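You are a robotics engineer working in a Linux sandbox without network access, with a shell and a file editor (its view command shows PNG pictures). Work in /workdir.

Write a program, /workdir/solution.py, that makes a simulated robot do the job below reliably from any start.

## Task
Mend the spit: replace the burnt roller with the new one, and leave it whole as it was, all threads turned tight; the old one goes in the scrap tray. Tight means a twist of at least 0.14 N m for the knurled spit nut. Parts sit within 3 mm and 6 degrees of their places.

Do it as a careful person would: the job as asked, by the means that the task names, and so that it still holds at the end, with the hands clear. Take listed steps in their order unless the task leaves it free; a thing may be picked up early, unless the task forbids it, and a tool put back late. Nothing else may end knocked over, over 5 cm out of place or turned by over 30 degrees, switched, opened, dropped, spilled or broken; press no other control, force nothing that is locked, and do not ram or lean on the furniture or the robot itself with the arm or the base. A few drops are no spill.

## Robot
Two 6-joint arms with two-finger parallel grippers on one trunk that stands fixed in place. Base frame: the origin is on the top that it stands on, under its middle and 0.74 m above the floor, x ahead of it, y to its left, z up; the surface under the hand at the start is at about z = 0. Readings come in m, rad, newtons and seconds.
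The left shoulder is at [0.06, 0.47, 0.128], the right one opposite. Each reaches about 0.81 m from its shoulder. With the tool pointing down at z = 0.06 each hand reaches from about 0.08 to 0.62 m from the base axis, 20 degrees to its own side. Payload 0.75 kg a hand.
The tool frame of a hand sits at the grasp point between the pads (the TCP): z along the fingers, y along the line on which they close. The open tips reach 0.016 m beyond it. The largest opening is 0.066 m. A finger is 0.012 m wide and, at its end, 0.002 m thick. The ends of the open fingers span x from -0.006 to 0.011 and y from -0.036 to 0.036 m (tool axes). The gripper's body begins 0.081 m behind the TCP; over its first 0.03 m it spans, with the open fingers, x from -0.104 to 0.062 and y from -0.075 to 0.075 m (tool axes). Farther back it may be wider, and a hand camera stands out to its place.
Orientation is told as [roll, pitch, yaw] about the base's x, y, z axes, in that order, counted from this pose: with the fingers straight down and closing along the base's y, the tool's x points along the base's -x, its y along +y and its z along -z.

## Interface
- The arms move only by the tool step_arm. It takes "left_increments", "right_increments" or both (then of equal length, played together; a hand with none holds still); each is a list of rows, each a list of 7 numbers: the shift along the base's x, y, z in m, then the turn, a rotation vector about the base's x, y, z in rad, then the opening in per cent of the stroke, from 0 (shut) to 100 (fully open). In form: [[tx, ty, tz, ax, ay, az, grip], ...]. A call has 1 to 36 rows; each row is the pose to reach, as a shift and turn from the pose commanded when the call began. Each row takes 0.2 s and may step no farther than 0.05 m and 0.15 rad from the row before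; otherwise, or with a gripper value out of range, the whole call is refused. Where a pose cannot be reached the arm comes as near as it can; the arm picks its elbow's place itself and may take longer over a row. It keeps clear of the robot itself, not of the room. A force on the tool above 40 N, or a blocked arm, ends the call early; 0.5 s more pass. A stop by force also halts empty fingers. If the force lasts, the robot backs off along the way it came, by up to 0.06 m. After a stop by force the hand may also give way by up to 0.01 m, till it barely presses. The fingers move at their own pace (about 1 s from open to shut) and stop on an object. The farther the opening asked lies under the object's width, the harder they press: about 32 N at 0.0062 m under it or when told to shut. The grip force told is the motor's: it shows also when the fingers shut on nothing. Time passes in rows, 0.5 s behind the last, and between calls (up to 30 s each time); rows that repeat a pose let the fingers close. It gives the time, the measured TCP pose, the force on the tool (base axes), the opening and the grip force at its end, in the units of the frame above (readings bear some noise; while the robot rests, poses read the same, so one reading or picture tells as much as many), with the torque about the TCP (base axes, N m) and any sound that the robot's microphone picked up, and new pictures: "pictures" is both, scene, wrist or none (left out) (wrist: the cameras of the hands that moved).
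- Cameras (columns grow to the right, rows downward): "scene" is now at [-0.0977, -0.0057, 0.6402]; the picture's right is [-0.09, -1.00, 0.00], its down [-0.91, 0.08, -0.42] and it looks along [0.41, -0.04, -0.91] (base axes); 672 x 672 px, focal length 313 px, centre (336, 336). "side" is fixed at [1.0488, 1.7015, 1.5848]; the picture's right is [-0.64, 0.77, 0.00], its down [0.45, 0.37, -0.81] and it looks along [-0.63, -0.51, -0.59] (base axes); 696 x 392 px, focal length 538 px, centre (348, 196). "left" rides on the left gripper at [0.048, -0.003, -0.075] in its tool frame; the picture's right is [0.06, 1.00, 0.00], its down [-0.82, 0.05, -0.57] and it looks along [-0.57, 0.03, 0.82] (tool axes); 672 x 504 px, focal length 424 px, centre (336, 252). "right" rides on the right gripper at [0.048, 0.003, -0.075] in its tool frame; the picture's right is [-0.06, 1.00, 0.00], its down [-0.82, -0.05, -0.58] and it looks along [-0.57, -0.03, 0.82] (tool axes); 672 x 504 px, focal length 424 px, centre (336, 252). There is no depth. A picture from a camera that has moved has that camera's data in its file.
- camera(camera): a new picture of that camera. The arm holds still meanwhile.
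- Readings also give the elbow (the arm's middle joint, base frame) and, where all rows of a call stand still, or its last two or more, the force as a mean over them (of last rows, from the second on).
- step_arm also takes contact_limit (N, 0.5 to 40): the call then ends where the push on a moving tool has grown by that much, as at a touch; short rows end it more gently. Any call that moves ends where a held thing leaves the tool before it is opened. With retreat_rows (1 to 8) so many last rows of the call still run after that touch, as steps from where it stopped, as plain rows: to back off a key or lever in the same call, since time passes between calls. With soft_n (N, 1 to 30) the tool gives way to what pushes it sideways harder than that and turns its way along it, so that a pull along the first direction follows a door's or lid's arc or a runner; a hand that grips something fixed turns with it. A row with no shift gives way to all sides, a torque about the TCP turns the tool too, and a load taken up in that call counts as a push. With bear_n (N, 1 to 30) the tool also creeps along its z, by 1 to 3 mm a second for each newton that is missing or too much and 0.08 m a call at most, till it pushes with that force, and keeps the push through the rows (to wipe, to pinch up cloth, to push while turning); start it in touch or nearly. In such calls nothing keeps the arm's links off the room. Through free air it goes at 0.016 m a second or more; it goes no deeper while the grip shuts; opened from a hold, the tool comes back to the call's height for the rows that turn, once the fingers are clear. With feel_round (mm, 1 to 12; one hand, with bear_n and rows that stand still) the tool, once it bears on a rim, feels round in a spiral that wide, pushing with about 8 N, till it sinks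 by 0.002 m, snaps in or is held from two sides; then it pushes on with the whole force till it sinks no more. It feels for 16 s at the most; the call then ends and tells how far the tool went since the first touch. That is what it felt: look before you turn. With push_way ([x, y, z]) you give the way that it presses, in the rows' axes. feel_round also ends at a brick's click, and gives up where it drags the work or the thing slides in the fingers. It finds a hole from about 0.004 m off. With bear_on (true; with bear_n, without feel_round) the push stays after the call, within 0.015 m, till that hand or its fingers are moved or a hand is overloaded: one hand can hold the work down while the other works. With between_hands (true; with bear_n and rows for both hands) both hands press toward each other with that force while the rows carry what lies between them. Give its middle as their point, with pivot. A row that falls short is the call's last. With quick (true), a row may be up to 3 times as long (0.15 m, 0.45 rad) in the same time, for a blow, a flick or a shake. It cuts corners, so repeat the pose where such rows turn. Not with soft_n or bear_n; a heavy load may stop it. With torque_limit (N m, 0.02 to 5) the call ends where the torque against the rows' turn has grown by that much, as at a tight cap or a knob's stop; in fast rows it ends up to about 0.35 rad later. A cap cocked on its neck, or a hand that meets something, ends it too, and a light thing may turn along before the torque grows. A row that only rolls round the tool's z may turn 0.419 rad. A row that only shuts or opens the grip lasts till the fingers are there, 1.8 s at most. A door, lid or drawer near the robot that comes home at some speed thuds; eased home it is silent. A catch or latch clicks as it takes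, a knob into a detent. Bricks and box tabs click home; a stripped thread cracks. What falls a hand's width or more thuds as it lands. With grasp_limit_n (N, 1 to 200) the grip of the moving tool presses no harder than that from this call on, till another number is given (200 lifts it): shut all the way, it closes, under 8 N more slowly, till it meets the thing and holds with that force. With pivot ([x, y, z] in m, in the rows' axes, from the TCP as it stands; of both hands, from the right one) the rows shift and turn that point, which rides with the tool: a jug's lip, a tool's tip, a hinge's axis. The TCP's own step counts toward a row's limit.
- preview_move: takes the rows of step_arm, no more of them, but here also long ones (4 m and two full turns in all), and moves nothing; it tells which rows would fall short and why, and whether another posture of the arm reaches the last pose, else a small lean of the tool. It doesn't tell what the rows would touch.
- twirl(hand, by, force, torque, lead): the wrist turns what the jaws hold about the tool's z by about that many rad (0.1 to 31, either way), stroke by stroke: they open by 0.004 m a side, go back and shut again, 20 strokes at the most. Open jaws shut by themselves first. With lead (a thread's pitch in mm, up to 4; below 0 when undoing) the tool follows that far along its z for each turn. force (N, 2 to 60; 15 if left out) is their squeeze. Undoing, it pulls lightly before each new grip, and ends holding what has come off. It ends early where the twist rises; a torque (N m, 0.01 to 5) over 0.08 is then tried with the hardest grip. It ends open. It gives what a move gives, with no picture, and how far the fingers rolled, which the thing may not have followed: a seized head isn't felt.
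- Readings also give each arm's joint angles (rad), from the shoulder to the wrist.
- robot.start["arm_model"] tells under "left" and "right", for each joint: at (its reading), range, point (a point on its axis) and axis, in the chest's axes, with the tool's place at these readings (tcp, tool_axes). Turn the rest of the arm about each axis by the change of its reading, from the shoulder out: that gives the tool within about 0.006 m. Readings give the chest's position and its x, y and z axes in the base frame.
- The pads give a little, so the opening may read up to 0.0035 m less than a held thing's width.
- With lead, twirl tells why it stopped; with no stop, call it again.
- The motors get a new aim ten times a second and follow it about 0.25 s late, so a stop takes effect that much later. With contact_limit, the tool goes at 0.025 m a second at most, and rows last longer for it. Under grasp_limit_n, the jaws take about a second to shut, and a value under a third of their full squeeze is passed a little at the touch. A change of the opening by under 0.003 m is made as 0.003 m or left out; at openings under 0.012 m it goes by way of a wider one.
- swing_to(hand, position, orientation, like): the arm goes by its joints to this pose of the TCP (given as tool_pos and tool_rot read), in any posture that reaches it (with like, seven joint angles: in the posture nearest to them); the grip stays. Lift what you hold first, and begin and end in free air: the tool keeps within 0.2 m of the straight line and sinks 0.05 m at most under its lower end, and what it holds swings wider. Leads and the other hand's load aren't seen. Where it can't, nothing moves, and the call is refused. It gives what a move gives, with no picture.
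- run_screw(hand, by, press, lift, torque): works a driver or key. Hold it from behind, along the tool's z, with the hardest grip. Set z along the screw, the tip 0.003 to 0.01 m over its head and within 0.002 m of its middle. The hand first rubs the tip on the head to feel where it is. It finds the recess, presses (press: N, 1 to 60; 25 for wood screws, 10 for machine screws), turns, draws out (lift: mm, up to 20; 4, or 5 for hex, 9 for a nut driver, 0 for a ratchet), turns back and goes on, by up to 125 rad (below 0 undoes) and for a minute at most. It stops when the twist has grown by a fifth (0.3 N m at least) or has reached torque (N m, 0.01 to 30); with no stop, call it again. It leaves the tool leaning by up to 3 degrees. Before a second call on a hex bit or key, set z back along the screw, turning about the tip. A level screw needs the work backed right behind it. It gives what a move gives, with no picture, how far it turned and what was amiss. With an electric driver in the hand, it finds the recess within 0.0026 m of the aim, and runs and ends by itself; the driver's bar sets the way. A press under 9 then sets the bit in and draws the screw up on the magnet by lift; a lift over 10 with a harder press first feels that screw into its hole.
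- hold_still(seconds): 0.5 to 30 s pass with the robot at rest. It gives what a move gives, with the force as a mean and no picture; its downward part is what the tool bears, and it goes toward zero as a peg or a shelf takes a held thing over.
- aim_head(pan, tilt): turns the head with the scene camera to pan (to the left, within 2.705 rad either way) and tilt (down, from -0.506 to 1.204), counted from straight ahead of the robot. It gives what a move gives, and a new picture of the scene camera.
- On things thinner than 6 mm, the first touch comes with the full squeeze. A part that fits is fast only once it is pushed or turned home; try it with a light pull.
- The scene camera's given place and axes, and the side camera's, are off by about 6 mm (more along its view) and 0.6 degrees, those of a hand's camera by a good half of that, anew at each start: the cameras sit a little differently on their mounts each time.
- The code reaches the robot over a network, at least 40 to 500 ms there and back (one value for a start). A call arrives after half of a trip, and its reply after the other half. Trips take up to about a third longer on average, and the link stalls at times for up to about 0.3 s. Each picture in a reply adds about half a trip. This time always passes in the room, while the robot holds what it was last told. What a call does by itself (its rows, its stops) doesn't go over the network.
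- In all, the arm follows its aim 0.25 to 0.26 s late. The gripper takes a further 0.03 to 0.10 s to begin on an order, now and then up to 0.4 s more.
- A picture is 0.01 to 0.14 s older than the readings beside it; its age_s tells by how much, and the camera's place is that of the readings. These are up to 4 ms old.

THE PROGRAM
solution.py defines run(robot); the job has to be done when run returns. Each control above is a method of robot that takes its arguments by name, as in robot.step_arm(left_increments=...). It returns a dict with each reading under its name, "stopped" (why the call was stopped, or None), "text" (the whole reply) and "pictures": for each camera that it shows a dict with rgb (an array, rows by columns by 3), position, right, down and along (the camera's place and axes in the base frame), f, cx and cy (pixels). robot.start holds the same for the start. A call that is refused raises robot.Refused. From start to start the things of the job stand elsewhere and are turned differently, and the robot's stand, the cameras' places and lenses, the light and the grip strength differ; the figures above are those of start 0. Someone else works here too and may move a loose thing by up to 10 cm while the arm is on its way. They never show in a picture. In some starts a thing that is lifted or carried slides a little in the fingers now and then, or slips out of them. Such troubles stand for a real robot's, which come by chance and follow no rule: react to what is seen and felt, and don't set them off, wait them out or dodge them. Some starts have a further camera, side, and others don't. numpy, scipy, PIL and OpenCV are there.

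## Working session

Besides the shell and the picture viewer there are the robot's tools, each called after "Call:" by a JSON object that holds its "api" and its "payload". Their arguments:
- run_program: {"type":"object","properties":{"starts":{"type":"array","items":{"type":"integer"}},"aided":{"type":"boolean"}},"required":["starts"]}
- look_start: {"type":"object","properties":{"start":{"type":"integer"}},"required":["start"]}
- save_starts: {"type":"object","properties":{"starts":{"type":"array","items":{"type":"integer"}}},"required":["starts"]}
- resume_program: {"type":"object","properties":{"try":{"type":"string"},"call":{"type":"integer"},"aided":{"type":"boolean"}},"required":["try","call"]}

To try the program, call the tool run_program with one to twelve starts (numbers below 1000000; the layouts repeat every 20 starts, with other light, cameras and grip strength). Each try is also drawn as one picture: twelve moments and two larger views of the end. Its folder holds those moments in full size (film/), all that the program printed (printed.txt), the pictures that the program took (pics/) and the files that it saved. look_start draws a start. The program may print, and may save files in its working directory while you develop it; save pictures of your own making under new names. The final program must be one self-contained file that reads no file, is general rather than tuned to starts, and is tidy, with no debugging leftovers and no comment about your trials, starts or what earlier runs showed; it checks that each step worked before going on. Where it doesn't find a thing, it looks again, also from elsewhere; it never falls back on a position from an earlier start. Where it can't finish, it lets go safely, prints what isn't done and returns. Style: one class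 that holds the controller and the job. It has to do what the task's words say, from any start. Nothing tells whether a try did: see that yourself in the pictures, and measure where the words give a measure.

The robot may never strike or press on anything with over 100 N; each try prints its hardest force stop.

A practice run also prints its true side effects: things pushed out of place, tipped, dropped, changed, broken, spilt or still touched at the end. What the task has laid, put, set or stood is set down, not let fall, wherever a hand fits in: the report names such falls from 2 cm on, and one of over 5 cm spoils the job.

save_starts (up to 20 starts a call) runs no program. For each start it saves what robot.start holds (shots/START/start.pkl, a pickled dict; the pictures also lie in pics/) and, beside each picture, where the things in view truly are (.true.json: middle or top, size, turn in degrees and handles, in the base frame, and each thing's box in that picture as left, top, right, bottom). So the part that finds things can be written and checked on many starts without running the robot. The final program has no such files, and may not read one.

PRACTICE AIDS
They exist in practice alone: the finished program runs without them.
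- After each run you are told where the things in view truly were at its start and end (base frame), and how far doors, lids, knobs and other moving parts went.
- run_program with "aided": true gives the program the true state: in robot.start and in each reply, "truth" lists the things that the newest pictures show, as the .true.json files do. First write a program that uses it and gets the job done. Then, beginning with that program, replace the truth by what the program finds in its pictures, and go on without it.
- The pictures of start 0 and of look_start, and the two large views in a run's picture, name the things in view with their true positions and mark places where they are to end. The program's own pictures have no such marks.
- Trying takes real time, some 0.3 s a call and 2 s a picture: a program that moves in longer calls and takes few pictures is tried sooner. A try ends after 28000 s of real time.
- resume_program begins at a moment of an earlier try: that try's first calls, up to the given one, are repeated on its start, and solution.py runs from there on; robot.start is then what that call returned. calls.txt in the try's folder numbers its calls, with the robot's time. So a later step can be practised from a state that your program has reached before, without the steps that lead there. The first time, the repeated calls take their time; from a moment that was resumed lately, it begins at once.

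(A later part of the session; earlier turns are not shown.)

```bash
cd /workdir && sed -n 330,720p solution.py
```

```text
    rows, best = np.arange(len(pixels)), score.argmax(1) + 1
    before, at, after = (strength[rows, best + step] for step in (-1, 0, 1))
    fine = np.clip(0.5 * (before - after) / np.minimum(before - 2 * at + after, -1e-6), -0.5, 0.5)
    return shifts[best] + 0.5 * fine, at * (score.max(1) > 0)


def best_shift(view, shape, origin, axes, reach, level=False):
    """The shape's origin, moved across the line of sight or else level, to where its edges show best."""
    points, pixels, normals = edges_in(view, shape, origin, axes, 7)
    places, middle, steps = points @ axes.T + origin, pixels.mean(0), np.arange(-reach, reach + 1, 2.0)
    slides, sight = np.stack(np.meshgrid(steps, steps), -1).reshape(-1, 1, 2), places.mean(0) - view.eye
    shifts = (rays(view, middle + slides) - rays(view, middle)) * norm(sight)
    if level:
        shifts -= shifts[..., 2:] * sight / sight[2]
    pixels = project(view, places + shifts) if level else pixels + slides
    strength, free = contrast(view, pixels, normals), is_free(view, pixels)
    clearness = strength / (strength + 4) * free
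    score = (clearness - free * clearness.sum() / max(free.sum(), 1)).mean(1)
    return origin + shifts[cv2.GaussianBlur(score.reshape(len(steps), -1), (0, 0), 0.7).argmax(), 0]


def fit_shape(view, shape, origin, axes, slack, pivot=np.zeros(3), windows=(6, 4, 3, 2, 2), expected=None):
    """Draw a shape onto the picture's edges.

    slack tells how far its pivot may shift along, and it may turn about, the base's axes from the expected pose.
    The score is the share of its visible edge points that the picture bears out.
    """
    home, home_axes = expected or (origin, axes)
    stiffness = 4 / np.square(slack)
    for window in windows:
        points, pixels, normals = edges_in(view, shape, origin, axes)
        free = is_free(view, pixels)
        if free.sum() < 12:
            return Record(origin=origin, axes=axes, score=0.0, seen=0.0, evidence=0.0)
        points, pixels, normals = points[free], pixels[free], normals[free]
        shift, strength = nearest_edges(view, pixels, normals, window)
        targets = pixels + shift[:, None] * normals
        for _ in range(4):
            places, centre = points @ axes.T + origin, origin + axes @ pivot
            local = (places - view.eye) @ view.axes
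            miss = ((targets - project(view, places)) * normals).sum(1)
            depth = -(normals * local[:, :2]).sum(1, keepdims=True) / local[:, 2:]
            pull = view.focal / local[:, 2:] * np.hstack([normals, depth]) @ view.axes.T
            slopes = np.hstack([pull, np.cross(places - centre, pull)])
            weights = strength**2 / (strength**2 + 4) / (1 + (miss / (0.3 * window)) ** 2) ** 2
            back = np.concatenate([home + home_axes @ pivot - centre, turn_of(home_axes @ axes.T)])
            step = np.linalg.solve(slopes.T * weights @ slopes + np.diag(stiffness),
                                   slopes.T @ (weights * miss) + stiffness * back)
            axes = turn(step[3:]) @ axes
            origin = centre + step[:3] - axes @ pivot
    good = (np.abs(miss) < 1.0) & (strength > 1.5)
    return Record(origin=origin, axes=axes, score=good.mean(), seen=free.mean(), evidence=(good - 0.45).sum(),
                  points=points, targets=targets, normals=normals, weights=weights)


# ---------------------------------------------------------------- finding things

COLOURS = [  # ranges of brightness, redness and yellowness, as logarithms over those of the table's wood
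    ("wood", (-0.35, 0.45), (-0.07, 0.07), (-0.11, 0.2)),
    ("white", (-0.1, 1.0), (-0.22, -0.06), (-0.32, -0.11)),
    ("blue", (-1.6, 0.15), (-1.0, -0.14), (-1.0, -0.2)),
    ("red", (-2.2, 0.5), (0.33, 2.0), (-0.4, 0.9)),
    ("red", (-2.2, 1.0), (0.15, 0.33), (-0.4, 0.05)),  # in glare
    ("orange", (-1.25, 0.1), (0.07, 0.32), (0.16, 1.15)),
    ("brass", (-2.0, 0.3), (-0.05, 0.4), (1.0, 3.0)),
    ("brass", (-0.4, 0.4), (-0.2, 0.09), (0.25, 1.0)),  # in glare
    ("dark", (-4.0, -1.1), (-0.3, 0.45), (-0.5, 1.0)),
    ("steel", (-1.1, 1.0), (-0.25, -0.04), (-0.35, -0.08)),
]
CELL = 0.005
GRID = np.stack(np.mgrid[-0.1:0.65:CELL, -0.62:0.62:CELL, 0:1], -1)[:, :, 0]  # places on the table


def read_off(view, image, points):
    """An image's values where the points show, and whether they show."""
    pixels = project(view, points)
    return sample(image, pixels), is_free(view, pixels) & ((points - view.eye) @ view.axes[:, 2] > 0.03)


def wood_tint(views):
    near = (np.abs(GRID[..., 0] - 0.2) < 0.15) & (np.abs(GRID[..., 1]) < 0.35)
    tints = np.concatenate([tint[seen & near] for tint, seen in (read_off(view, view.tints, GRID) for view in views)])
    tints = tints[(tints[:, 0] > np.percentile(tints[:, 0], 80) - 0.45) & (tints[:, 1] < 0.4)]
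    return np.median(tints[np.abs(tints[:, 2] - np.percentile(tints[:, 2], 80)) < 0.1], 0)


def coloured(view, colour):
    bounds = [np.transpose(ranges) + view.arm.wood for name, *ranges in COLOURS if name == colour]
    masks = [cv2.inRange(view.tints, low, high) for low, high in bounds]
    return (np.max(masks, 0) & view.free).astype(np.float32)


def colour_votes(views, colour, height):
    """For each cell of the grid at a height: in how many views it has the colour, and in how many it shows."""
    readings = [read_off(view, coloured(view, colour), GRID + height * UP) for view in views]
    return sum(share * seen for share, seen in readings), sum(seen * 1.0 for _, seen in readings)


def disc_mean(image, radius):
    kernel = cv2.getStructuringElement(cv2.MORPH_ELLIPSE, (2 * round(radius / CELL) + 1,) * 2)
    return cv2.filter2D(image.astype(np.float32), -1, kernel / kernel.sum())


def peaks(image, spacing, least, count):
    """Places on the grid where an image is highest, the best first."""
    image, places = image.copy(), []
    while len(places) < count and image.max() > least:
        places.append(GRID.reshape(-1, 3)[image.argmax()])
        image[norm(GRID - places[-1]) < spacing] = least
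    return places


def merit(fit):
    return fit.score * min(1.0, fit.seen / 0.6)


def fit_whole_spit(view, stack, origin, axes, reach):
    shape = spit_shape(stack, stand=True)
    return fit_shape(view, shape, best_shift(view, shape, origin, axes, reach), axes, [0.02] * 3 + [0.06, 0.06, 0.15],
                     0.1 * UP, (9, 6, 4, 3, 2, 2))


def find_spit(views, stack):
    """The stand's place and turn, from its blue plate under the orange roller."""
    fits = []
    for view in views:
        plate, _ = colour_votes([view], "blue", 0.014)
        roller_side = GRID + 0.026 * unit((view.eye - GRID) * [1, 1, 0]) + 0.109 * UP
        orange = read_off(view, coloured(view, "orange"), roller_side)[0]
        for place in peaks(disc_mean(plate, 0.065) * (0.2 + disc_mean(orange, 0.012)), 0.05, 0.12, 2):
            fits += [fit_whole_spit(view, stack, place, about_z(yaw), 24) for yaw in np.arange(6) * np.pi / 12]
    best = max(fits, key=merit, default=None)
    if best and merit(best) > 0.7:
        return flat(best.origin), about_z(bearing(best.axes[:, 0]))


def fit_spindle(view, stack, origin, axes, lift=0.0):
    """The spindle, which is loose in its stand and may lean a little."""
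    shape = spit_shape(stack, lift)
    start = best_shift(view, shape, origin, axes, 32, level=view.eye[2] > PIN_TIP)
    return fit_shape(view, shape, start, axes, [0.004, 0.004, 0.001, 0.04, 0.04, 0.001], 0.04 * UP, (8, 6, 4, 3, 2, 2),
                     (origin, axes))


def shows(view, colour, marks):
    """The share of the marks in view that have a colour."""
    share, seen = read_off(view, coloured(view, colour), marks)
    return share[seen].sum() / max(seen.sum(), 1)


def fit_held(arm, view):
    """The held part in tool axes. It may have slid or swung between the pads."""
    own, held, part = Record(**{**vars(view), **vars(in_tool_axes(arm))}), arm.held, PARTS[arm.held.name]
    pivot, fits = (PAD - held.origin) @ held.axes, []
    for swung in ((0, 0, 0), (0.07, 0, 0), (-0.07, 0, 0), (0, 0.1, 0), (0, -0.1, 0)):
        axes = turn(swung) @ held.axes
        start = best_shift(own, part.shape, PAD - axes @ pivot, axes, 30)
        fits.append(fit_shape(own, part.shape, start, axes, [0.003, 0.0005, 0.003, 0.04, 0.1, 0.02], pivot,
                              (12, 8, 6, 4, 3, 2, 2), (held.origin, held.axes)))
    return max(fits, key=lambda fit: fit.score)


def fit_fingers(arm, views):
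    """Match the open fingers' edges, which stay dark while the background changes."""
    light = np.max([view.lab[..., :1] for view in views], 0)
    view = in_tool_axes(arm)
    view.lab = np.clip(light / np.percentile(light, 70), 0.35, 0.75) * np.float32([100, 0, 0])
    view.free, shape, home = np.ones(arm.size, np.uint8), finger_shape(STROKE), (np.zeros(3), np.eye(3))
    return fit_shape(view, shape, best_shift(view, shape, *home, 36), np.eye(3), [0.004] * 3 + [0.01] * 3, arm.eye,
                     (30, 20, 12, 6, 3, 2), home)


def edge_misses(view, fit, origin, axes):
    miss = ((fit.targets - project(view, fit.points @ axes.T + origin)) * fit.normals).sum(1)
    return miss * np.sqrt(fit.weights * 25 / len(miss))


def calibrate(arms, views, stack, origin, axes):
    """Find the arms' joint offsets and camera mounts, and the stand's pose, that agree with all views."""
    fingers = [fit_fingers(arm, [view for view in views if view.arm is arm]) for arm in arms]
    spread = np.tile([0.04] * 6 + [0.003] * 3 + [0.006] * 3, 2)

    def misses(values):
        terms = [values[3:] / spread]
        for arm, fit, own in zip(arms, fingers, values[3:].reshape(2, 12)):
            arm.offset, arm.mount = own[:6].copy(), own[6:].copy()
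            terms.append(edge_misses(in_tool_axes(arm), fit, np.zeros(3), np.eye(3)))
        return np.concatenate(terms + [edge_misses(place_view(view), fit, flat(values), about_z(values[2]))
                                       for view, fit in matches])

    values = np.concatenate([origin[:2], [bearing(axes[:, 0])]] + [np.r_[arm.offset, arm.mount] for arm in arms])
    for reach in (90, 10):
        fits = [fit_whole_spit(place_view(view), stack, flat(values), about_z(values[2]), reach) for view in views]
        matches = [(view, fit) for view, fit in zip(views, fits) if merit(fit) > 0.62]
        values = least_squares(misses, values, loss="soft_l1").x
        misses(values)
    for view in views:
        place_view(view)
    sure = [view.arm for view, fit in matches if norm(edge_misses(view, fit, flat(values), about_z(values[2]))) < 5]
    if not all(fit.score > 0.7 and sum(other is arm for other in sure) >= 3 for arm, fit in zip(arms, fingers)):
        raise RuntimeError("the views of the spit don't agree")
    return flat(values), about_z(values[2])


def balls_at(points, radius):
    return np.column_stack([points, np.broadcast_to(radius, len(points))])


def find_tray(views):
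    """The middle of the red tray's floor, and balls along its rim."""
    red, shown = colour_votes(views, "red", 0.03)
    fit = disc_mean(np.clip((4 * red - 2 * shown) / np.maximum(shown, 1), -2, 1), 0.065)
    for peak in peaks(fit, 0, 0.55, 1):
        cells = (red > np.maximum(0.7 * shown, 1.5)) & (norm(GRID - peak) < 0.11)
        corners = np.pad(cv2.boxPoints(cv2.minAreaRect(GRID[cells, :2].astype(np.float32))), ((0, 0), (0, 1)))
        rim = np.linspace(corners, np.roll(corners, 1, 0), 14, endpoint=False).reshape(-1, 3)
        return Record(floor=corners.mean(0) + 0.004 * UP, balls=balls_at(rim + 0.029 * UP, 0.007))


def map_table(views, stand):
    """How much bare wood there is round each cell, and balls for the leaflet and the head's pole."""
    (wood, shown), (white, _) = (colour_votes(views, colour, 0.0) for colour in ("wood", "white"))
    bare = ndimage.binary_closing((wood > 0.45 * shown) & (wood > 1.5))
    leaflet = ndimage.binary_closing((white > 0.4 * shown) & (wood < 0.5) & (norm(GRID - stand) > 0.1), iterations=4)
    leaflet = ndimage.binary_opening(leaflet, iterations=4)
    rim = GRID[::3, ::3][leaflet[::3, ::3] & ~ndimage.binary_erosion(leaflet[::3, ::3])]
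    pole = [(-0.2 * max(z - 0.1, 0), 0, z, 0.055 if z < 0.1 else 0.025) for z in np.arange(0.02, 0.6, 0.03)]
    slope = UP + 0.45 * unit(min(rim - stand, key=norm, default=0 * UP))  # the leaflet leans back
    walls = [balls_at(rim + z * slope, 0.008) for z in np.arange(0.01, 0.27, 0.035)]
    return ndimage.distance_transform_edt(bare) * CELL, np.concatenate([pole] + walls)


def standing(spot):
    return Record(origin=spot, axes=np.eye(3), doubt=0.1)


def resting(part, spot, tilt, yaw):
    """The pose of a tilted part that touches the table, with its middle above a spot."""
    axes, (low, high, low_radius, high_radius) = about_z(yaw) @ about_y(tilt), np.transpose(part.shape.cones)
    lowest = np.min(np.cos(tilt) * np.r_[low, high] - np.sin(tilt) * np.r_[low_radius, high_radius])
    return Record(origin=spot - flat(axes[:, 2]) * part.height / 2 - lowest * UP, axes=axes, doubt=1.0)


def middle_of(part, thing):
    return thing.origin + thing.axes[:, 2] * part.height / 2


def resting_poses(part, spot):
    """Poses in which a part may be above a spot: standing, leaning on something, or fallen over."""
    kinds = [(0.0, 1), (0.35, 8)] + [(tilt, 16 if tilt < np.pi else 1) for tilt in part.tilts]
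    return [resting(part, spot + 0.002 * UP, tilt, yaw)
            for tilt, count in kinds for yaw in np.arange(count) * 2 * np.pi / count]


def fit_part(view, part, thing, reach):
    """A loose part near a pose, whose doubt tells how unsure its height and its lean are."""
    slack = [0.02, 0.02, 0.001 + 0.005 * thing.doubt] + [0.12 * thing.doubt] * 3
    return fit_shape(view, part.shape, best_shift(view, part.shape, thing.origin, thing.axes, reach), thing.axes, slack,
                     UP * part.height / 2, (8, 6, 4, 3, 2, 2), (thing.origin, thing.axes))


def fit_any_way_up(views, part, spot, reach):
    """A part's fits in several views, the best first, for the resting pose that they bear out best."""
    options = [[fit_part(view, part, pose, reach) for view in views] for pose in resting_poses(part, spot)]
    return sorted(max(options, key=lambda fits: sum(fit.evidence for fit in fits)), key=lambda fit: -fit.evidence)


def without(view, things):
    """A view in which the given things (shape, origin, axes) are masked."""
    covered = cv2.dilate(np.max([silhouette(view, *thing) for thing in things], 0), np.ones((9, 9)))
    return Record(**{**vars(view), "free": view.free & (covered == 0)})


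def find_part(views, part, known, region):
    """Spots in a region where several views show a patch of a part's colour with its outline, the likeliest first."""
    views = [without(view, known) for view in views]
    shares, shown = zip(*(colour_votes([view], part.colour, part.height / 2 + 0.004) for view in views))
    patches = [disc_mean(share, part.radius) - disc_mean(share, 2.5 * part.radius) for share in shares]
    patches, found = shown * ndimage.maximum_filter(np.array(patches), (1, 3, 3)), []
    for place in peaks(region * patches.sum(0) / (np.sum(shown, 0) + 2), 0.04, 0.1, 5):
        strengths = patches.reshape(len(views), -1)[:, norm(GRID - place).argmin()]
        clearest = [views[index] for index in np.argsort(-strengths)[:4] if strengths[index] > 0.1]
        best, *_ = fits = fit_any_way_up(clearest, part, place, 12)
        middle = middle_of(part, best)
        merits = [merit(fit) for fit in fits if norm(middle_of(part, fit) - middle) < 0.025 and merit(fit) > 0.6]
        if len(merits) > 1 and max(merits) > 0.75:
            found.append((sum(merits) + 4 * strengths.max(), flat(middle)))
    return [spot for _, spot in sorted(found, key=lambda pair: -pair[0])]


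# ---------------------------------------------------------------- planning

HAND = np.array([[(-0.008, -0.037, -0.015), (0.012, 0.037, 0.016)],  # boxes round fingers and body, in tool axes
                 [(-0.03, -0.065, -0.081), (0.02, 0.065, -0.015)],
                 [(-0.104, -0.075, -0.2), (0.068, 0.075, -0.07)]])
TRAVEL_HEIGHT = 0.31
LEANS = np.radians([0, 3, 6, 9, 12, 15, 18, 22])  # of the tool against a part's axis, for work at the spit
TURNING_LEANS = np.radians([-12, 27, -22, 33, -30, 40, -35, 47, -40, 52, -45, 57])  # that can stand a part up
ANY_LEANS = np.concatenate([LEANS, TURNING_LEANS, np.radians(np.outer(np.arange(65, 160, 7), [-1, 1]).ravel())])


def room(arm, q, balls):
    """How near the hand, its load and the forearm come to any of the balls (middle and radius)."""
    place, axes = forward(arm, q)
    local = (balls[:, :3] - place) @ axes
    gaps = [norm(local - np.clip(local, *box)) for box in HAND]
    if arm.held:
        part = PARTS[arm.held.name]
        gaps.append(norm(local - arm.held.origin - arm.held.axes[:, 2] * part.height / 2) - part.radius - 0.002)
    from_wrist = balls[:, :3] - place + arm.hand * axes[:, 2]
    back = -(about_z(q[0]) @ about_y(q[1] + q[2]))[:, 2]
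    gaps.append(norm(from_wrist - np.clip(from_wrist @ back, 0, arm.fore)[:, None] * back) - 0.04)
    body_low = place[2] + (HAND[2] * axes[2]).min(0).sum()
    return min((np.min(gaps, 0) - balls[:, 3]).min(), body_low)


def tip_drop(axes):
    """How far the fingertips reach below the middle of the pads."""
    return 0.007 * abs(axes[2, 2]) + 0.006 * abs(axes[2, 0])


def hold_on(name, lean):
    """Where a part sits in tool axes when the tool leans against the part's own axis."""
    part, tool = PARTS[name], attitude(0, lean)
    height = part.tips + tip_drop(tool)
    return Record(name=name, origin=PAD - (height if abs(lean) < 2 else part.height - height) * tool[2], axes=tool.T)


def best_pose(arm, hold, origin, axes, away, balls, margin=0.0):
    """The roomiest way to have the hand at a part: joint angles there and away from there, or None."""
    options = []
    for yaw in np.arange(24) * np.pi / 12:
        tool = axes @ about_z(yaw) @ hold.axes.T
        place = origin - tool @ hold.origin
        at, off = inverse(arm, place, tool), inverse(arm, place + away(tool), tool)
        if abs(tool[2, 1]) < 0.4 and within_reach(arm, at, margin) and within_reach(arm, off, margin):
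            gap = min(room(arm, at, balls), room(arm, off, balls))
            cost = -40 * min(gap, 0.025) + 0.1 * at[5] ** 2 + at[3] ** 2 + max(0.0, 1 - off[2]) + 10 * tool[2, 1] ** 2
            if gap > 0.002 and place[2] + (HAND[0] * tool[2]).min(0).sum() > -0.006:
                options.append(Record(arm=arm, hold=hold, tool=tool, at=at, off=off, cost=cost))
    return min(options, key=lambda option: option.cost, default=None)


def raised(arm, q):
    """Joint angles with an untwisted forearm that have the tool at travelling height, about above where q has it."""
    place, axes = forward(arm, q)
    if q[4] < 0:
        high = inverse(arm, flat(place) + TRAVEL_HEIGHT * UP, axes, q)
        return np.array([*high[:3], 0, min(high[4], -0.35), 0])
    if place[2] > TRAVEL_HEIGHT - 0.04:
        return q
    out = np.clip(norm(flat(place - arm.shoulder)), 0.22, 0.46) * about_z(q[0])[:, 0]
    return inverse(arm, flat(arm.shoulder) + out + TRAVEL_HEIGHT * UP, attitude(q[0] - q[5]), q)


def sweep(arm, q, goal):
    """Joint path from q to goal on which the tool's height changes evenly."""
    (here, _), (there, _) = forward(arm, q), forward(arm, goal)
    change = np.abs(goal - q)
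    count = int(max(norm(there - here) / 0.035, change[:5].max() / 0.11, (change[5] + change[0]) / 0.33)) + 1
    path = []
    for share in np.arange(1, count + 1) / count:
        angles = q + share * (goal - q)
        place, axes = forward(arm, angles)
        low = here[2] + share * (there[2] - here[2]) - place[2]
        dips = low > 0.002 and min(q[4], goal[4]) > 0.4
        path.append(inverse(arm, place + low * UP, axes, angles) if dips else angles)
    return path


def straight(arm, q, place, axes, step):
    """Joint path on which the tool goes in a line from the angles q to a pose."""
    here, here_axes = forward(arm, q)
    change = turn_of(axes @ here_axes.T)
    count = int(max(norm(place - here) / step, norm(change) / 0.1)) + 1
    path = [q]
    for share in np.arange(1, count + 1) / count:
        path.append(inverse(arm, here + share * (place - here), turn(share * change) @ here_axes, path[-1]))
    return path[1:]


def overviews(arm, centre, height, balls=None):
    """Four different postures from which the hand's camera sees a place, and what stands there, past the fingers.

    They lie above everything or, where the obstacles are given, close to the place.
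    """
    chance, free, pool, scale = np.random.default_rng(0), past_hand(arm), [], 1.0 if balls is None else 0.4
    marks = centre + np.concatenate([ring(0.085 * scale, 0.01, 12), np.linspace(0, height, 8)[:, None] * UP])
    for _ in range(1500):
        eye = centre + scale * chance.uniform([-0.3, -0.35, 0.36], [0.35, 0.35, 0.46])
        sight = unit(centre + 0.4 * height * UP - eye)
```

```bash
cd /workdir && sed -n 720,1110p solution.py
```

```text
        sight = unit(centre + 0.4 * height * UP - eye)
        roll, slant = chance.uniform([-0.9, 0.3], [0.9, 0.55])
        axes = turn(sight * roll) @ attitude(bearing(sight), np.arccos(-sight[2]) - slant)
        place = eye - axes @ arm.eye
        q = inverse(arm, place, axes)
        if -0.95 < sight[2] < -0.65 and within_reach(arm, q) and min(q[4] - 0.6, q[1] + 0.5, q[2] - 0.8) > 0:
            clear = place[2] > 0.315 and eye[0] > 0.08 if balls is None else room(arm, q, balls) > 0.03
            view = Record(**vars(view_from(arm, place, axes)), free=free)
            pool += [q] * int(clear and is_free(view, project(view, marks)).mean() > 0.8)
    chosen = [arm.q]
    for _ in range(min(4, len(pool))):
        chosen.append(max(pool, key=lambda q: norm((q - chosen) * [1.5, 1, 1, 1, 1, 0.35]).min()))
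    return sorted(chosen[1:], key=lambda q: arm.side * q[5])


def vantage(arm, q, marks, balls):
    """Joint angles near q, with the wrist alone turned, from which most marks show past the hand."""
    free, gap = cv2.erode(past_hand(arm, arm.held), np.ones((17, 17))), min(room(arm, q, balls), 0.03)

    def worth(angles):
        view = Record(**vars(view_from(arm, *forward(arm, angles))), free=free)
        return is_free(view, project(view, marks)).mean() - 0.5 * norm(angles - q)

    steps = np.linspace(-0.3, 0.3, 9)
    options = sorted((q + [0, 0, 0, twist, pitch, 0] for twist in steps for pitch in steps), key=worth, reverse=True)
    safe = (angles for angles in options if within_reach(arm, angles) and room(arm, angles, balls) > gap - 0.004)
    return next(safe, q)


def rim_marks(rims, origin, axes):
    return np.concatenate([ring(radius, z, 8) for radius, z in rims]) @ axes.T + origin


class SpitMender:
    """Controller for the two arms, and the job that they do.

    A step that doesn't work raises RuntimeError; the hands then back off and the job goes on from what is seen.
    """

    ROLL = 2.9  # rad that the wrist rolls either way
    PITCH = 0.00125 / (2 * np.pi)  # m that the nut rises for each rad
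    THREAD = 6.0 * 2 * np.pi  # rad from tight to free
    SQUEEZE = {"cap": 200, "disc": 16}  # N; pads pressed harder into the disc would pinch the roller under it as well

    def __init__(self, robot):
        self.robot = robot
        self.arms = [make_arm(robot.start, name) for name in ("left", "right")]
        self.stack = list(AS_FOUND)  # parts on the spindle, from below
        self.loose = {"new roller": None}  # parts on the table and their poses, None where unknown
        self.last_seen = {}
        self.spindle = self.tray = self.bare = None
        self.fixtures = np.zeros((1, 4))
        self.undone = 0.0  # rad by which the nut is unscrewed
        self.tight, self.snapped, self.spit_in_doubt = True, True, False
        self.take_readings(robot.start)

    # ------------------------------------------------------------ moving the arms

    def take_readings(self, reply):
        self.heard = "".join(line for line in reply["text"].splitlines() if line.startswith("heard"))
        for arm in self.arms:
            arm.reading = reply[arm.name + "_joint angles"]
            angles = np.delete(arm.reading, 2) * [-arm.side, 1, 1, -arm.side, 1, -arm.side]
            exact = inverse(arm, *tool_reading(reply, arm.name), angles)
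            arm.q = exact if np.abs(exact - angles).max() < 0.01 else angles
            arm.width = reply[arm.name + "_gripper_width"]
            if arm.held and arm.width < arm.held.width - 0.008:
                self.lose(arm)

    def lose(self, arm):
        name, arm.held = arm.held.name, None
        self.loose[name], self.last_seen[name] = None, flat(self.pose(arm)[0])
        raise RuntimeError(f"the {name} has left the fingers")

    def anchor(self, arm):
        """Name the arm's resting pose as its aim, which isn't known exactly at the start or after a stop."""
        place, axes = forward(arm, arm.q + sag(arm, arm.q))
        orientation = Rotation.from_matrix(axes @ TOOL_DOWN).as_euler("xyz").tolist()
        try:
            reply = self.robot.swing_to(hand=arm.name, position=place.tolist(), orientation=orientation,
                                        like=arm.reading)
        except self.robot.Refused:
            return
        arm.aim, arm.adrift = (place, axes), bool(reply["stopped"])
        self.take_readings(reply)

    def joints(self, arm):
        return arm.q + arm.offset

    def pose(self, arm):
        return forward(arm, self.joints(arm))

    def place_of(self, arm, point):
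        place, axes = self.pose(arm)
        return place + axes @ point

    def other(self, arm):
        return self.arms[arm is self.arms[0]]

    def send(self, arm, aims, grips=None, **options):
        """Play rows that aim at the given tool poses, in the frame of the readings."""
        if arm.adrift:
            self.anchor(arm)
        place, axes = arm.aim
        grips = grips or [arm.grip] * len(aims)
        rows, last = [], np.zeros(3)
        for (aim, aim_axes), grip in zip(aims, grips):
            change = turn_of(aim_axes @ axes.T)
            ways = change + 2 * np.pi * np.outer([-1, 0, 1], unit(change))
            last = ways[norm(ways - last).argmin()]
            rows.append([*(aim - place).tolist(), *last.tolist(), float(grip)])
        arm.adrift = True
        reply = self.robot.step_arm(**{arm.name + "_increments": rows}, **options)
        cut_short = bool(reply["stopped"]) or "commanded pose" in reply["text"]
        arm.grip, arm.aim = grips[-1], tool_reading(reply, arm.name) if cut_short else aims[-1]
        arm.adrift = cut_short or "out of reach" in reply["text"]
        self.take_readings(reply)
        if cut_short and "torque grew" not in reply["text"]:
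            raise RuntimeError(f"the {arm.name} arm was stopped: {reply['stopped']}")
        return reply

    def follow(self, arm, path, free=True, look=False):
        """Take the true joint angles along a path, aiming ahead by what friction and weight hold back."""
        q, before, way, aims = arm.q, arm.q, np.zeros(6), []
        for angles in path:
            goal = angles - arm.offset
            moved = np.abs(goal - q) > 6e-4
            way, q = np.where(moved, np.sign(goal - q), way), np.where(moved, goal, q)
            aims.append(forward(arm, goal + sag(arm, goal) + FRICTION * way))
        aims += aims[-1:] * look
        for first in range(0, len(aims), 36):
            pictures = "wrist" if look and first + 36 >= len(aims) else "none"
            reply = self.send(arm, aims[first:first + 36], quick=True, pictures=pictures)
        if free:
            sure = way * (arm.q - before) > 0.004
            arm.bias = np.clip(arm.bias + 0.35 * sure * np.clip(goal - arm.q, -0.01, 0.01), -0.03, 0.03)
        return self.view(arm, reply) if look else None

    def travel(self, arm, goal, look=False):
        """Go through free air, by way of the travelling height where something is in the way."""
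        here, balls = self.joints(arm), self.obstacles(arm)
        need = min(0.035, room(arm, here, balls), room(arm, goal, balls)) - 0.004
        ways = [[], [raised(arm, here)], [raised(arm, goal)], [raised(arm, here), raised(arm, goal)]]
        for stops in ways if here[4] * goal[4] > 0 else ways[-1:]:
            path = [here]
            for stop in stops + [goal]:
                path += sweep(arm, path[-1], stop)
            if min(room(arm, q, balls) for q in path) > need:
                break
        return self.follow(arm, path[1:], look=look)

    def go_home(self, arm):
        home = np.array([0.3, 0.47 * arm.side, 0.35])
        if arm.way_out is None and norm(self.pose(arm)[0] - home) > 0.05:
            self.travel(arm, inverse(arm, home, attitude(0)))

    def bring(self, arm, point, goal, tool, step=0.015, **options):
        """Take a point that rides with the tool in a line to a goal; tells by how much it is off."""
        self.follow(arm, straight(arm, self.joints(arm), goal - tool @ point, tool, step), **options)
        return self.place_of(arm, point) - goal

    def settle(self, arm, point, goal, tool, across=0.0008, along=0.002):
        """Correct what is left after a move: with the whole arm, or finely with the wrist alone."""
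        for _ in range(4):
            place, axes = self.pose(arm)
            miss, wrist = place + axes @ point - goal, place - arm.hand * axes[:, 2]
            if abs(miss[2]) > along or norm(miss[:2]) > 0.003:
                self.bring(arm, point, goal, tool)
            elif norm(miss[:2]) > across:
                axes = swing(unit(goal + miss - wrist), unit(goal + miss[2] * UP - wrist)) @ axes
                self.follow(arm, [inverse(arm, wrist + arm.hand * axes[:, 2], axes, self.joints(arm))], free=False)
            else:
                break

    def set_grip(self, arm, opening, force=200):
        """Open or shut the fingers while the arm neither pushes nor pulls."""
        rest = forward(arm, arm.q + sag(arm, arm.q))
        self.send(arm, [rest] * 4, [arm.grip] + [opening] * 3, quick=True, grasp_limit_n=force)

    def roll(self, arm, angle, step, **options):
        """Roll the wrist alone to an angle, starting gently."""
        (place, axes), change = arm.aim, angle - arm.q[5]
        turns = np.cumsum(np.minimum(0.1 * np.arange(1, 36), step))
        turns = np.append(turns[turns < abs(change)], abs(change))[:36] * np.sign(change)
        return self.send(arm, [(place, axes @ about_z(part)) for part in turns], **options)

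    def withdraw(self, arm):
        """Leave the way the hand came, with the fingers open unless they carry a part."""
        if not arm.held and arm.grip < 100:
            self.set_grip(arm, 100)
        if arm.way_out is not None:
            self.bring(arm, np.zeros(3), arm.way_out, self.pose(arm)[1], free=False)
            arm.way_out = None

    # ------------------------------------------------------------ looking

    def view(self, arm, reply):
        """The reply's picture; a part in the hand is measured in it and then masked."""
        view = make_view(arm, reply["pictures"][arm.name])
        if arm.held:
            fit = fit_held(arm, view)
            if fit.score > 0.45:
                arm.held.origin, arm.held.axes = fit.origin, fit.axes
            view.free = past_hand(arm, arm.held)
        return view

    def look_from(self, arm, q):
        self.go_home(self.other(arm))
        return self.travel(arm, q, look=True)

    def look_at(self, pose, marks):
        return self.look_from(pose.arm, vantage(pose.arm, pose.off, marks, self.obstacles(pose.arm)))

    def look_round(self, arm, centre, height, balls=None):
        return [self.look_from(arm, q) for q in overviews(arm, flat(centre), height, balls)]

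    def nearest_arms(self, place):
        return sorted(self.arms, key=lambda arm: norm(arm.shoulder - place))

    def scan(self, ahead):
        """Look across the table from both sides."""
        views = []
        for arm in self.arms[::-1]:
            for aside, height, lean in ((0.36, 0.35, -0.3), (0.28, 0.36, 0), (0.2, 0.39, 0.38)):
                place = np.array([ahead, aside * arm.side, height])
                views.append(self.look_from(arm, inverse(arm, place, attitude(-1.75 * arm.side, lean))))
        return views

    def searches(self, centre, height=0.03):
        """Sets of views, first round the place where a thing was last seen and then across the whole table."""
        if centre is not None:
            yield from filter(None, (self.look_round(arm, centre, height) for arm in self.nearest_arms(centre)))
        for ahead in (0.27, 0.38):
            yield self.scan(ahead)

    def survey(self):
        """Find the spit, calibrate both arms on it, and map the table with the tray and the new roller."""
        views = []
        for more in self.searches(None):
            views += more
            for arm in self.arms:
                arm.wood = wood_tint([view for view in views if view.arm is arm])
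            stand = find_spit(more, self.stack)
            if stand:
                break
        else:
            raise RuntimeError("the spit isn't to be seen")
        for arm in self.arms:
            views += self.look_round(arm, stand[0], PIN_TIP)
        self.spindle = calibrate(self.arms, views, self.stack, *stand)
        self.bare, self.fixtures = map_table(views, self.spindle[0])
        self.tray = find_tray(views)
        self.seek("new roller", views, self.off_robot())

    def off_robot(self):
        return np.all([norm(GRID) > 0.07] + [norm(GRID - flat(arm.shoulder)) > 0.14 for arm in self.arms], 0)

    def known_things(self):
        parts = [(PARTS[name].shape, thing.origin, thing.axes) for name, thing in self.loose.items() if thing]
        return parts + [(spit_shape(self.stack), *self.spindle)]

    def obstacles(self, arm, *but):
        """Balls that fill what an arm has to keep off, but for the named things."""
        things = {"fixtures": self.fixtures}
        if self.other(arm).way_out is not None:
            place, axes = self.pose(self.other(arm))
            hand = np.array([(-0.05, 0, -0.13), (0, 0.03, -0.12), (0, -0.03, -0.12), (0, 0, -0.2)])
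            things["hand"] = balls_at(hand @ axes.T + place, 0.06)
        if self.spindle:
            heights = np.arange(0.03, 0.23, 0.015)
            radii = np.interp(heights, [0.03, 0.1, 0.19, 0.22], [0.025, 0.031, 0.018, 0.009])
            things["spit"] = balls_at(self.spindle[0] + heights[:, None] * UP, radii)
            edge = ring(1, 0, 36) / np.abs(ring(1, 0, 36)).max(1, keepdims=True)
            things["stand"] = balls_at(self.spindle[0] + (0.058 * edge + 0.004 * UP) @ self.spindle[1].T, 0.011)
        if self.tray:
            things["tray"] = self.tray.balls
        for name, thing in self.loose.items():
            if thing:
                things[name] = balls_at([middle_of(PARTS[name], thing)], PARTS[name].radius + 0.003)
        return np.concatenate([balls for name, balls in things.items() if name not in but])

    def on_spindle(self, height):
        origin, axes = self.spindle
        return origin + height * axes[:, 2]

    def nut_lift(self, stack):
        return self.PITCH * np.clip(self.undone, 0, self.THREAD) * (stack[-1] == "nut")

    def top_seat(self):
        """Where the foot of the topmost part on the spindle is."""
        return self.on_spindle(PARTS[self.stack[-1]].seat + self.nut_lift(self.stack))

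    def see_spindle(self, view, stacks=()):
        """Take the spindle's pose from a view; tells which parts show on it, the expected ones or one of the stacks."""
        origin, axes = self.spindle
        stacks = [self.stack, *stacks]
        fits = [fit_spindle(view, stack, flat(origin), axes, self.nut_lift(stack)) for stack in stacks]
        for fit, stack in zip(fits, stacks):
            fit.evidence += 5 * (stack is self.stack)
            if stack[-1] == "cap":  # a loose cap sits askew, so its colour counts as well
                fit.evidence += 100 * shows(view, "dark", ring(0.006, 0.219, 16)[None] @ fit.axes.T + fit.origin) - 45
        fit, stack = max(zip(fits, stacks), key=lambda pair: pair[0].evidence)
        if fit.score > 0.5 and fit.seen > 0.2:
            self.spindle = fit.origin, fit.axes
            return stack

    def likely_stacks(self):
        """What else may be on the spindle: its top part may have come off, or a missing one dropped back on."""
        level = len(self.stack)
        above = (MENDED if self.scrapped() else AS_FOUND)[level:level + 1]
        return [self.stack + [name] for name in above if self.is_lost(name)] + [self.stack[:-1]] * (level > 1)

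    def is_lost(self, name):
        return name in self.loose and not self.loose[name]

    def scrapped(self):
        thing = self.loose.get("burnt roller")
        return bool(thing and self.tray and norm(middle_of(PARTS["burnt roller"], thing) - self.tray.floor) < 0.07)

    def sight_spit(self, pose):
        """Look at the spit from close by, and check that it carries the parts that it should."""
        rims = spit_shape(self.stack).rims[-4:] + [(0.005, 0.2), (0.004, 0.213), (0.003, PIN_TIP)]
        stack = self.see_spindle(self.look_at(pose, rim_marks(rims, *self.spindle)), self.likely_stacks())
        if not stack:
            self.spit_in_doubt = True
            raise RuntimeError("the spit doesn't show as expected")
        if len(stack) > len(self.stack):
            del self.loose[stack[-1]]
            self.stack = stack
        elif len(stack) < len(self.stack):
            name = self.stack.pop()
            self.loose[name], self.last_seen[name] = None, flat(self.spindle[0])
            raise RuntimeError(f"the {name} isn't on the spit")

    def sight_part(self, pose, name):
        """Look at a loose part from where the hand sets out for it, and take its pose from that view."""
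        part, thing = PARTS[name], self.loose[name]
        view = self.look_at(pose, rim_marks(part.shape.rims, thing.origin, thing.axes))
        fit = fit_part(view, part, thing, 40)
        if merit(fit) < 0.55 or fit.axes[:, 2] @ thing.axes[:, 2] < 0.92:
            self.loose[name], self.last_seen[name] = None, thing.origin
            raise RuntimeError(f"the {name} isn't as it was")
        self.loose[name] = Record(origin=fit.origin, axes=fit.axes, doubt=thing.doubt)
        return view

    def examine(self, name, spot):
        """Look closely from several sides whether a part is at a spot, and which way up."""
        part, known = PARTS[name], self.known_things()
        for arm in self.nearest_arms(spot):
            balls = np.concatenate([self.obstacles(arm), balls_at([spot + 0.02 * UP], 0.03)])
            views = [without(view, known) for view in self.look_round(arm, spot, part.height, balls)]
            if views:
                fit = fit_any_way_up(views, part, spot, 30)[0]
                if merit(fit) > 0.68:
                    self.loose[name] = Record(origin=fit.origin, axes=fit.axes, doubt=0.5)
                return

    def seek(self, name, views, region):
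        """Examine the places where the views may show a lost part; those where it isn't leave the region."""
        for spot in find_part(views, PARTS[name], self.known_things(), region):
            if self.is_lost(name):
                self.examine(name, spot)
                region &= norm(GRID - spot) > 0.03

    def locate_spit(self):
        for views in self.searches(self.spindle[0], PIN_TIP):
            stand = find_spit(views, self.stack)
            if stand:
                self.spindle, self.spit_in_doubt = stand, False
                return
        raise RuntimeError("the spit isn't to be seen")

    def locate_tray(self):
        for views in self.searches(self.last_seen.get("tray")):
            self.tray = find_tray(views)
            if self.tray:
                return
        raise RuntimeError("the scrap tray isn't to be seen")

    def locate(self, name):
        """Find a part again: on the spindle, if it was lost there, or on the table."""
        centre, views, region = self.last_seen.get(name), [], self.off_robot()
        if centre is not None:
            above = norm(flat(centre - self.spindle[0])) < 0.05 and self.choose_grip(name, "spit")
            if above:
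                self.sight_spit(above)
            places = [centre, self.spindle[0]] + ([self.tray.floor] if self.tray else [])
            region &= (self.bare > 0) | np.any([norm(GRID - flat(place)) < 0.12 for place in places], 0)
        for more in self.searches(centre) if self.is_lost(name) else ():
            views += more
            self.seek(name, views, region)
```

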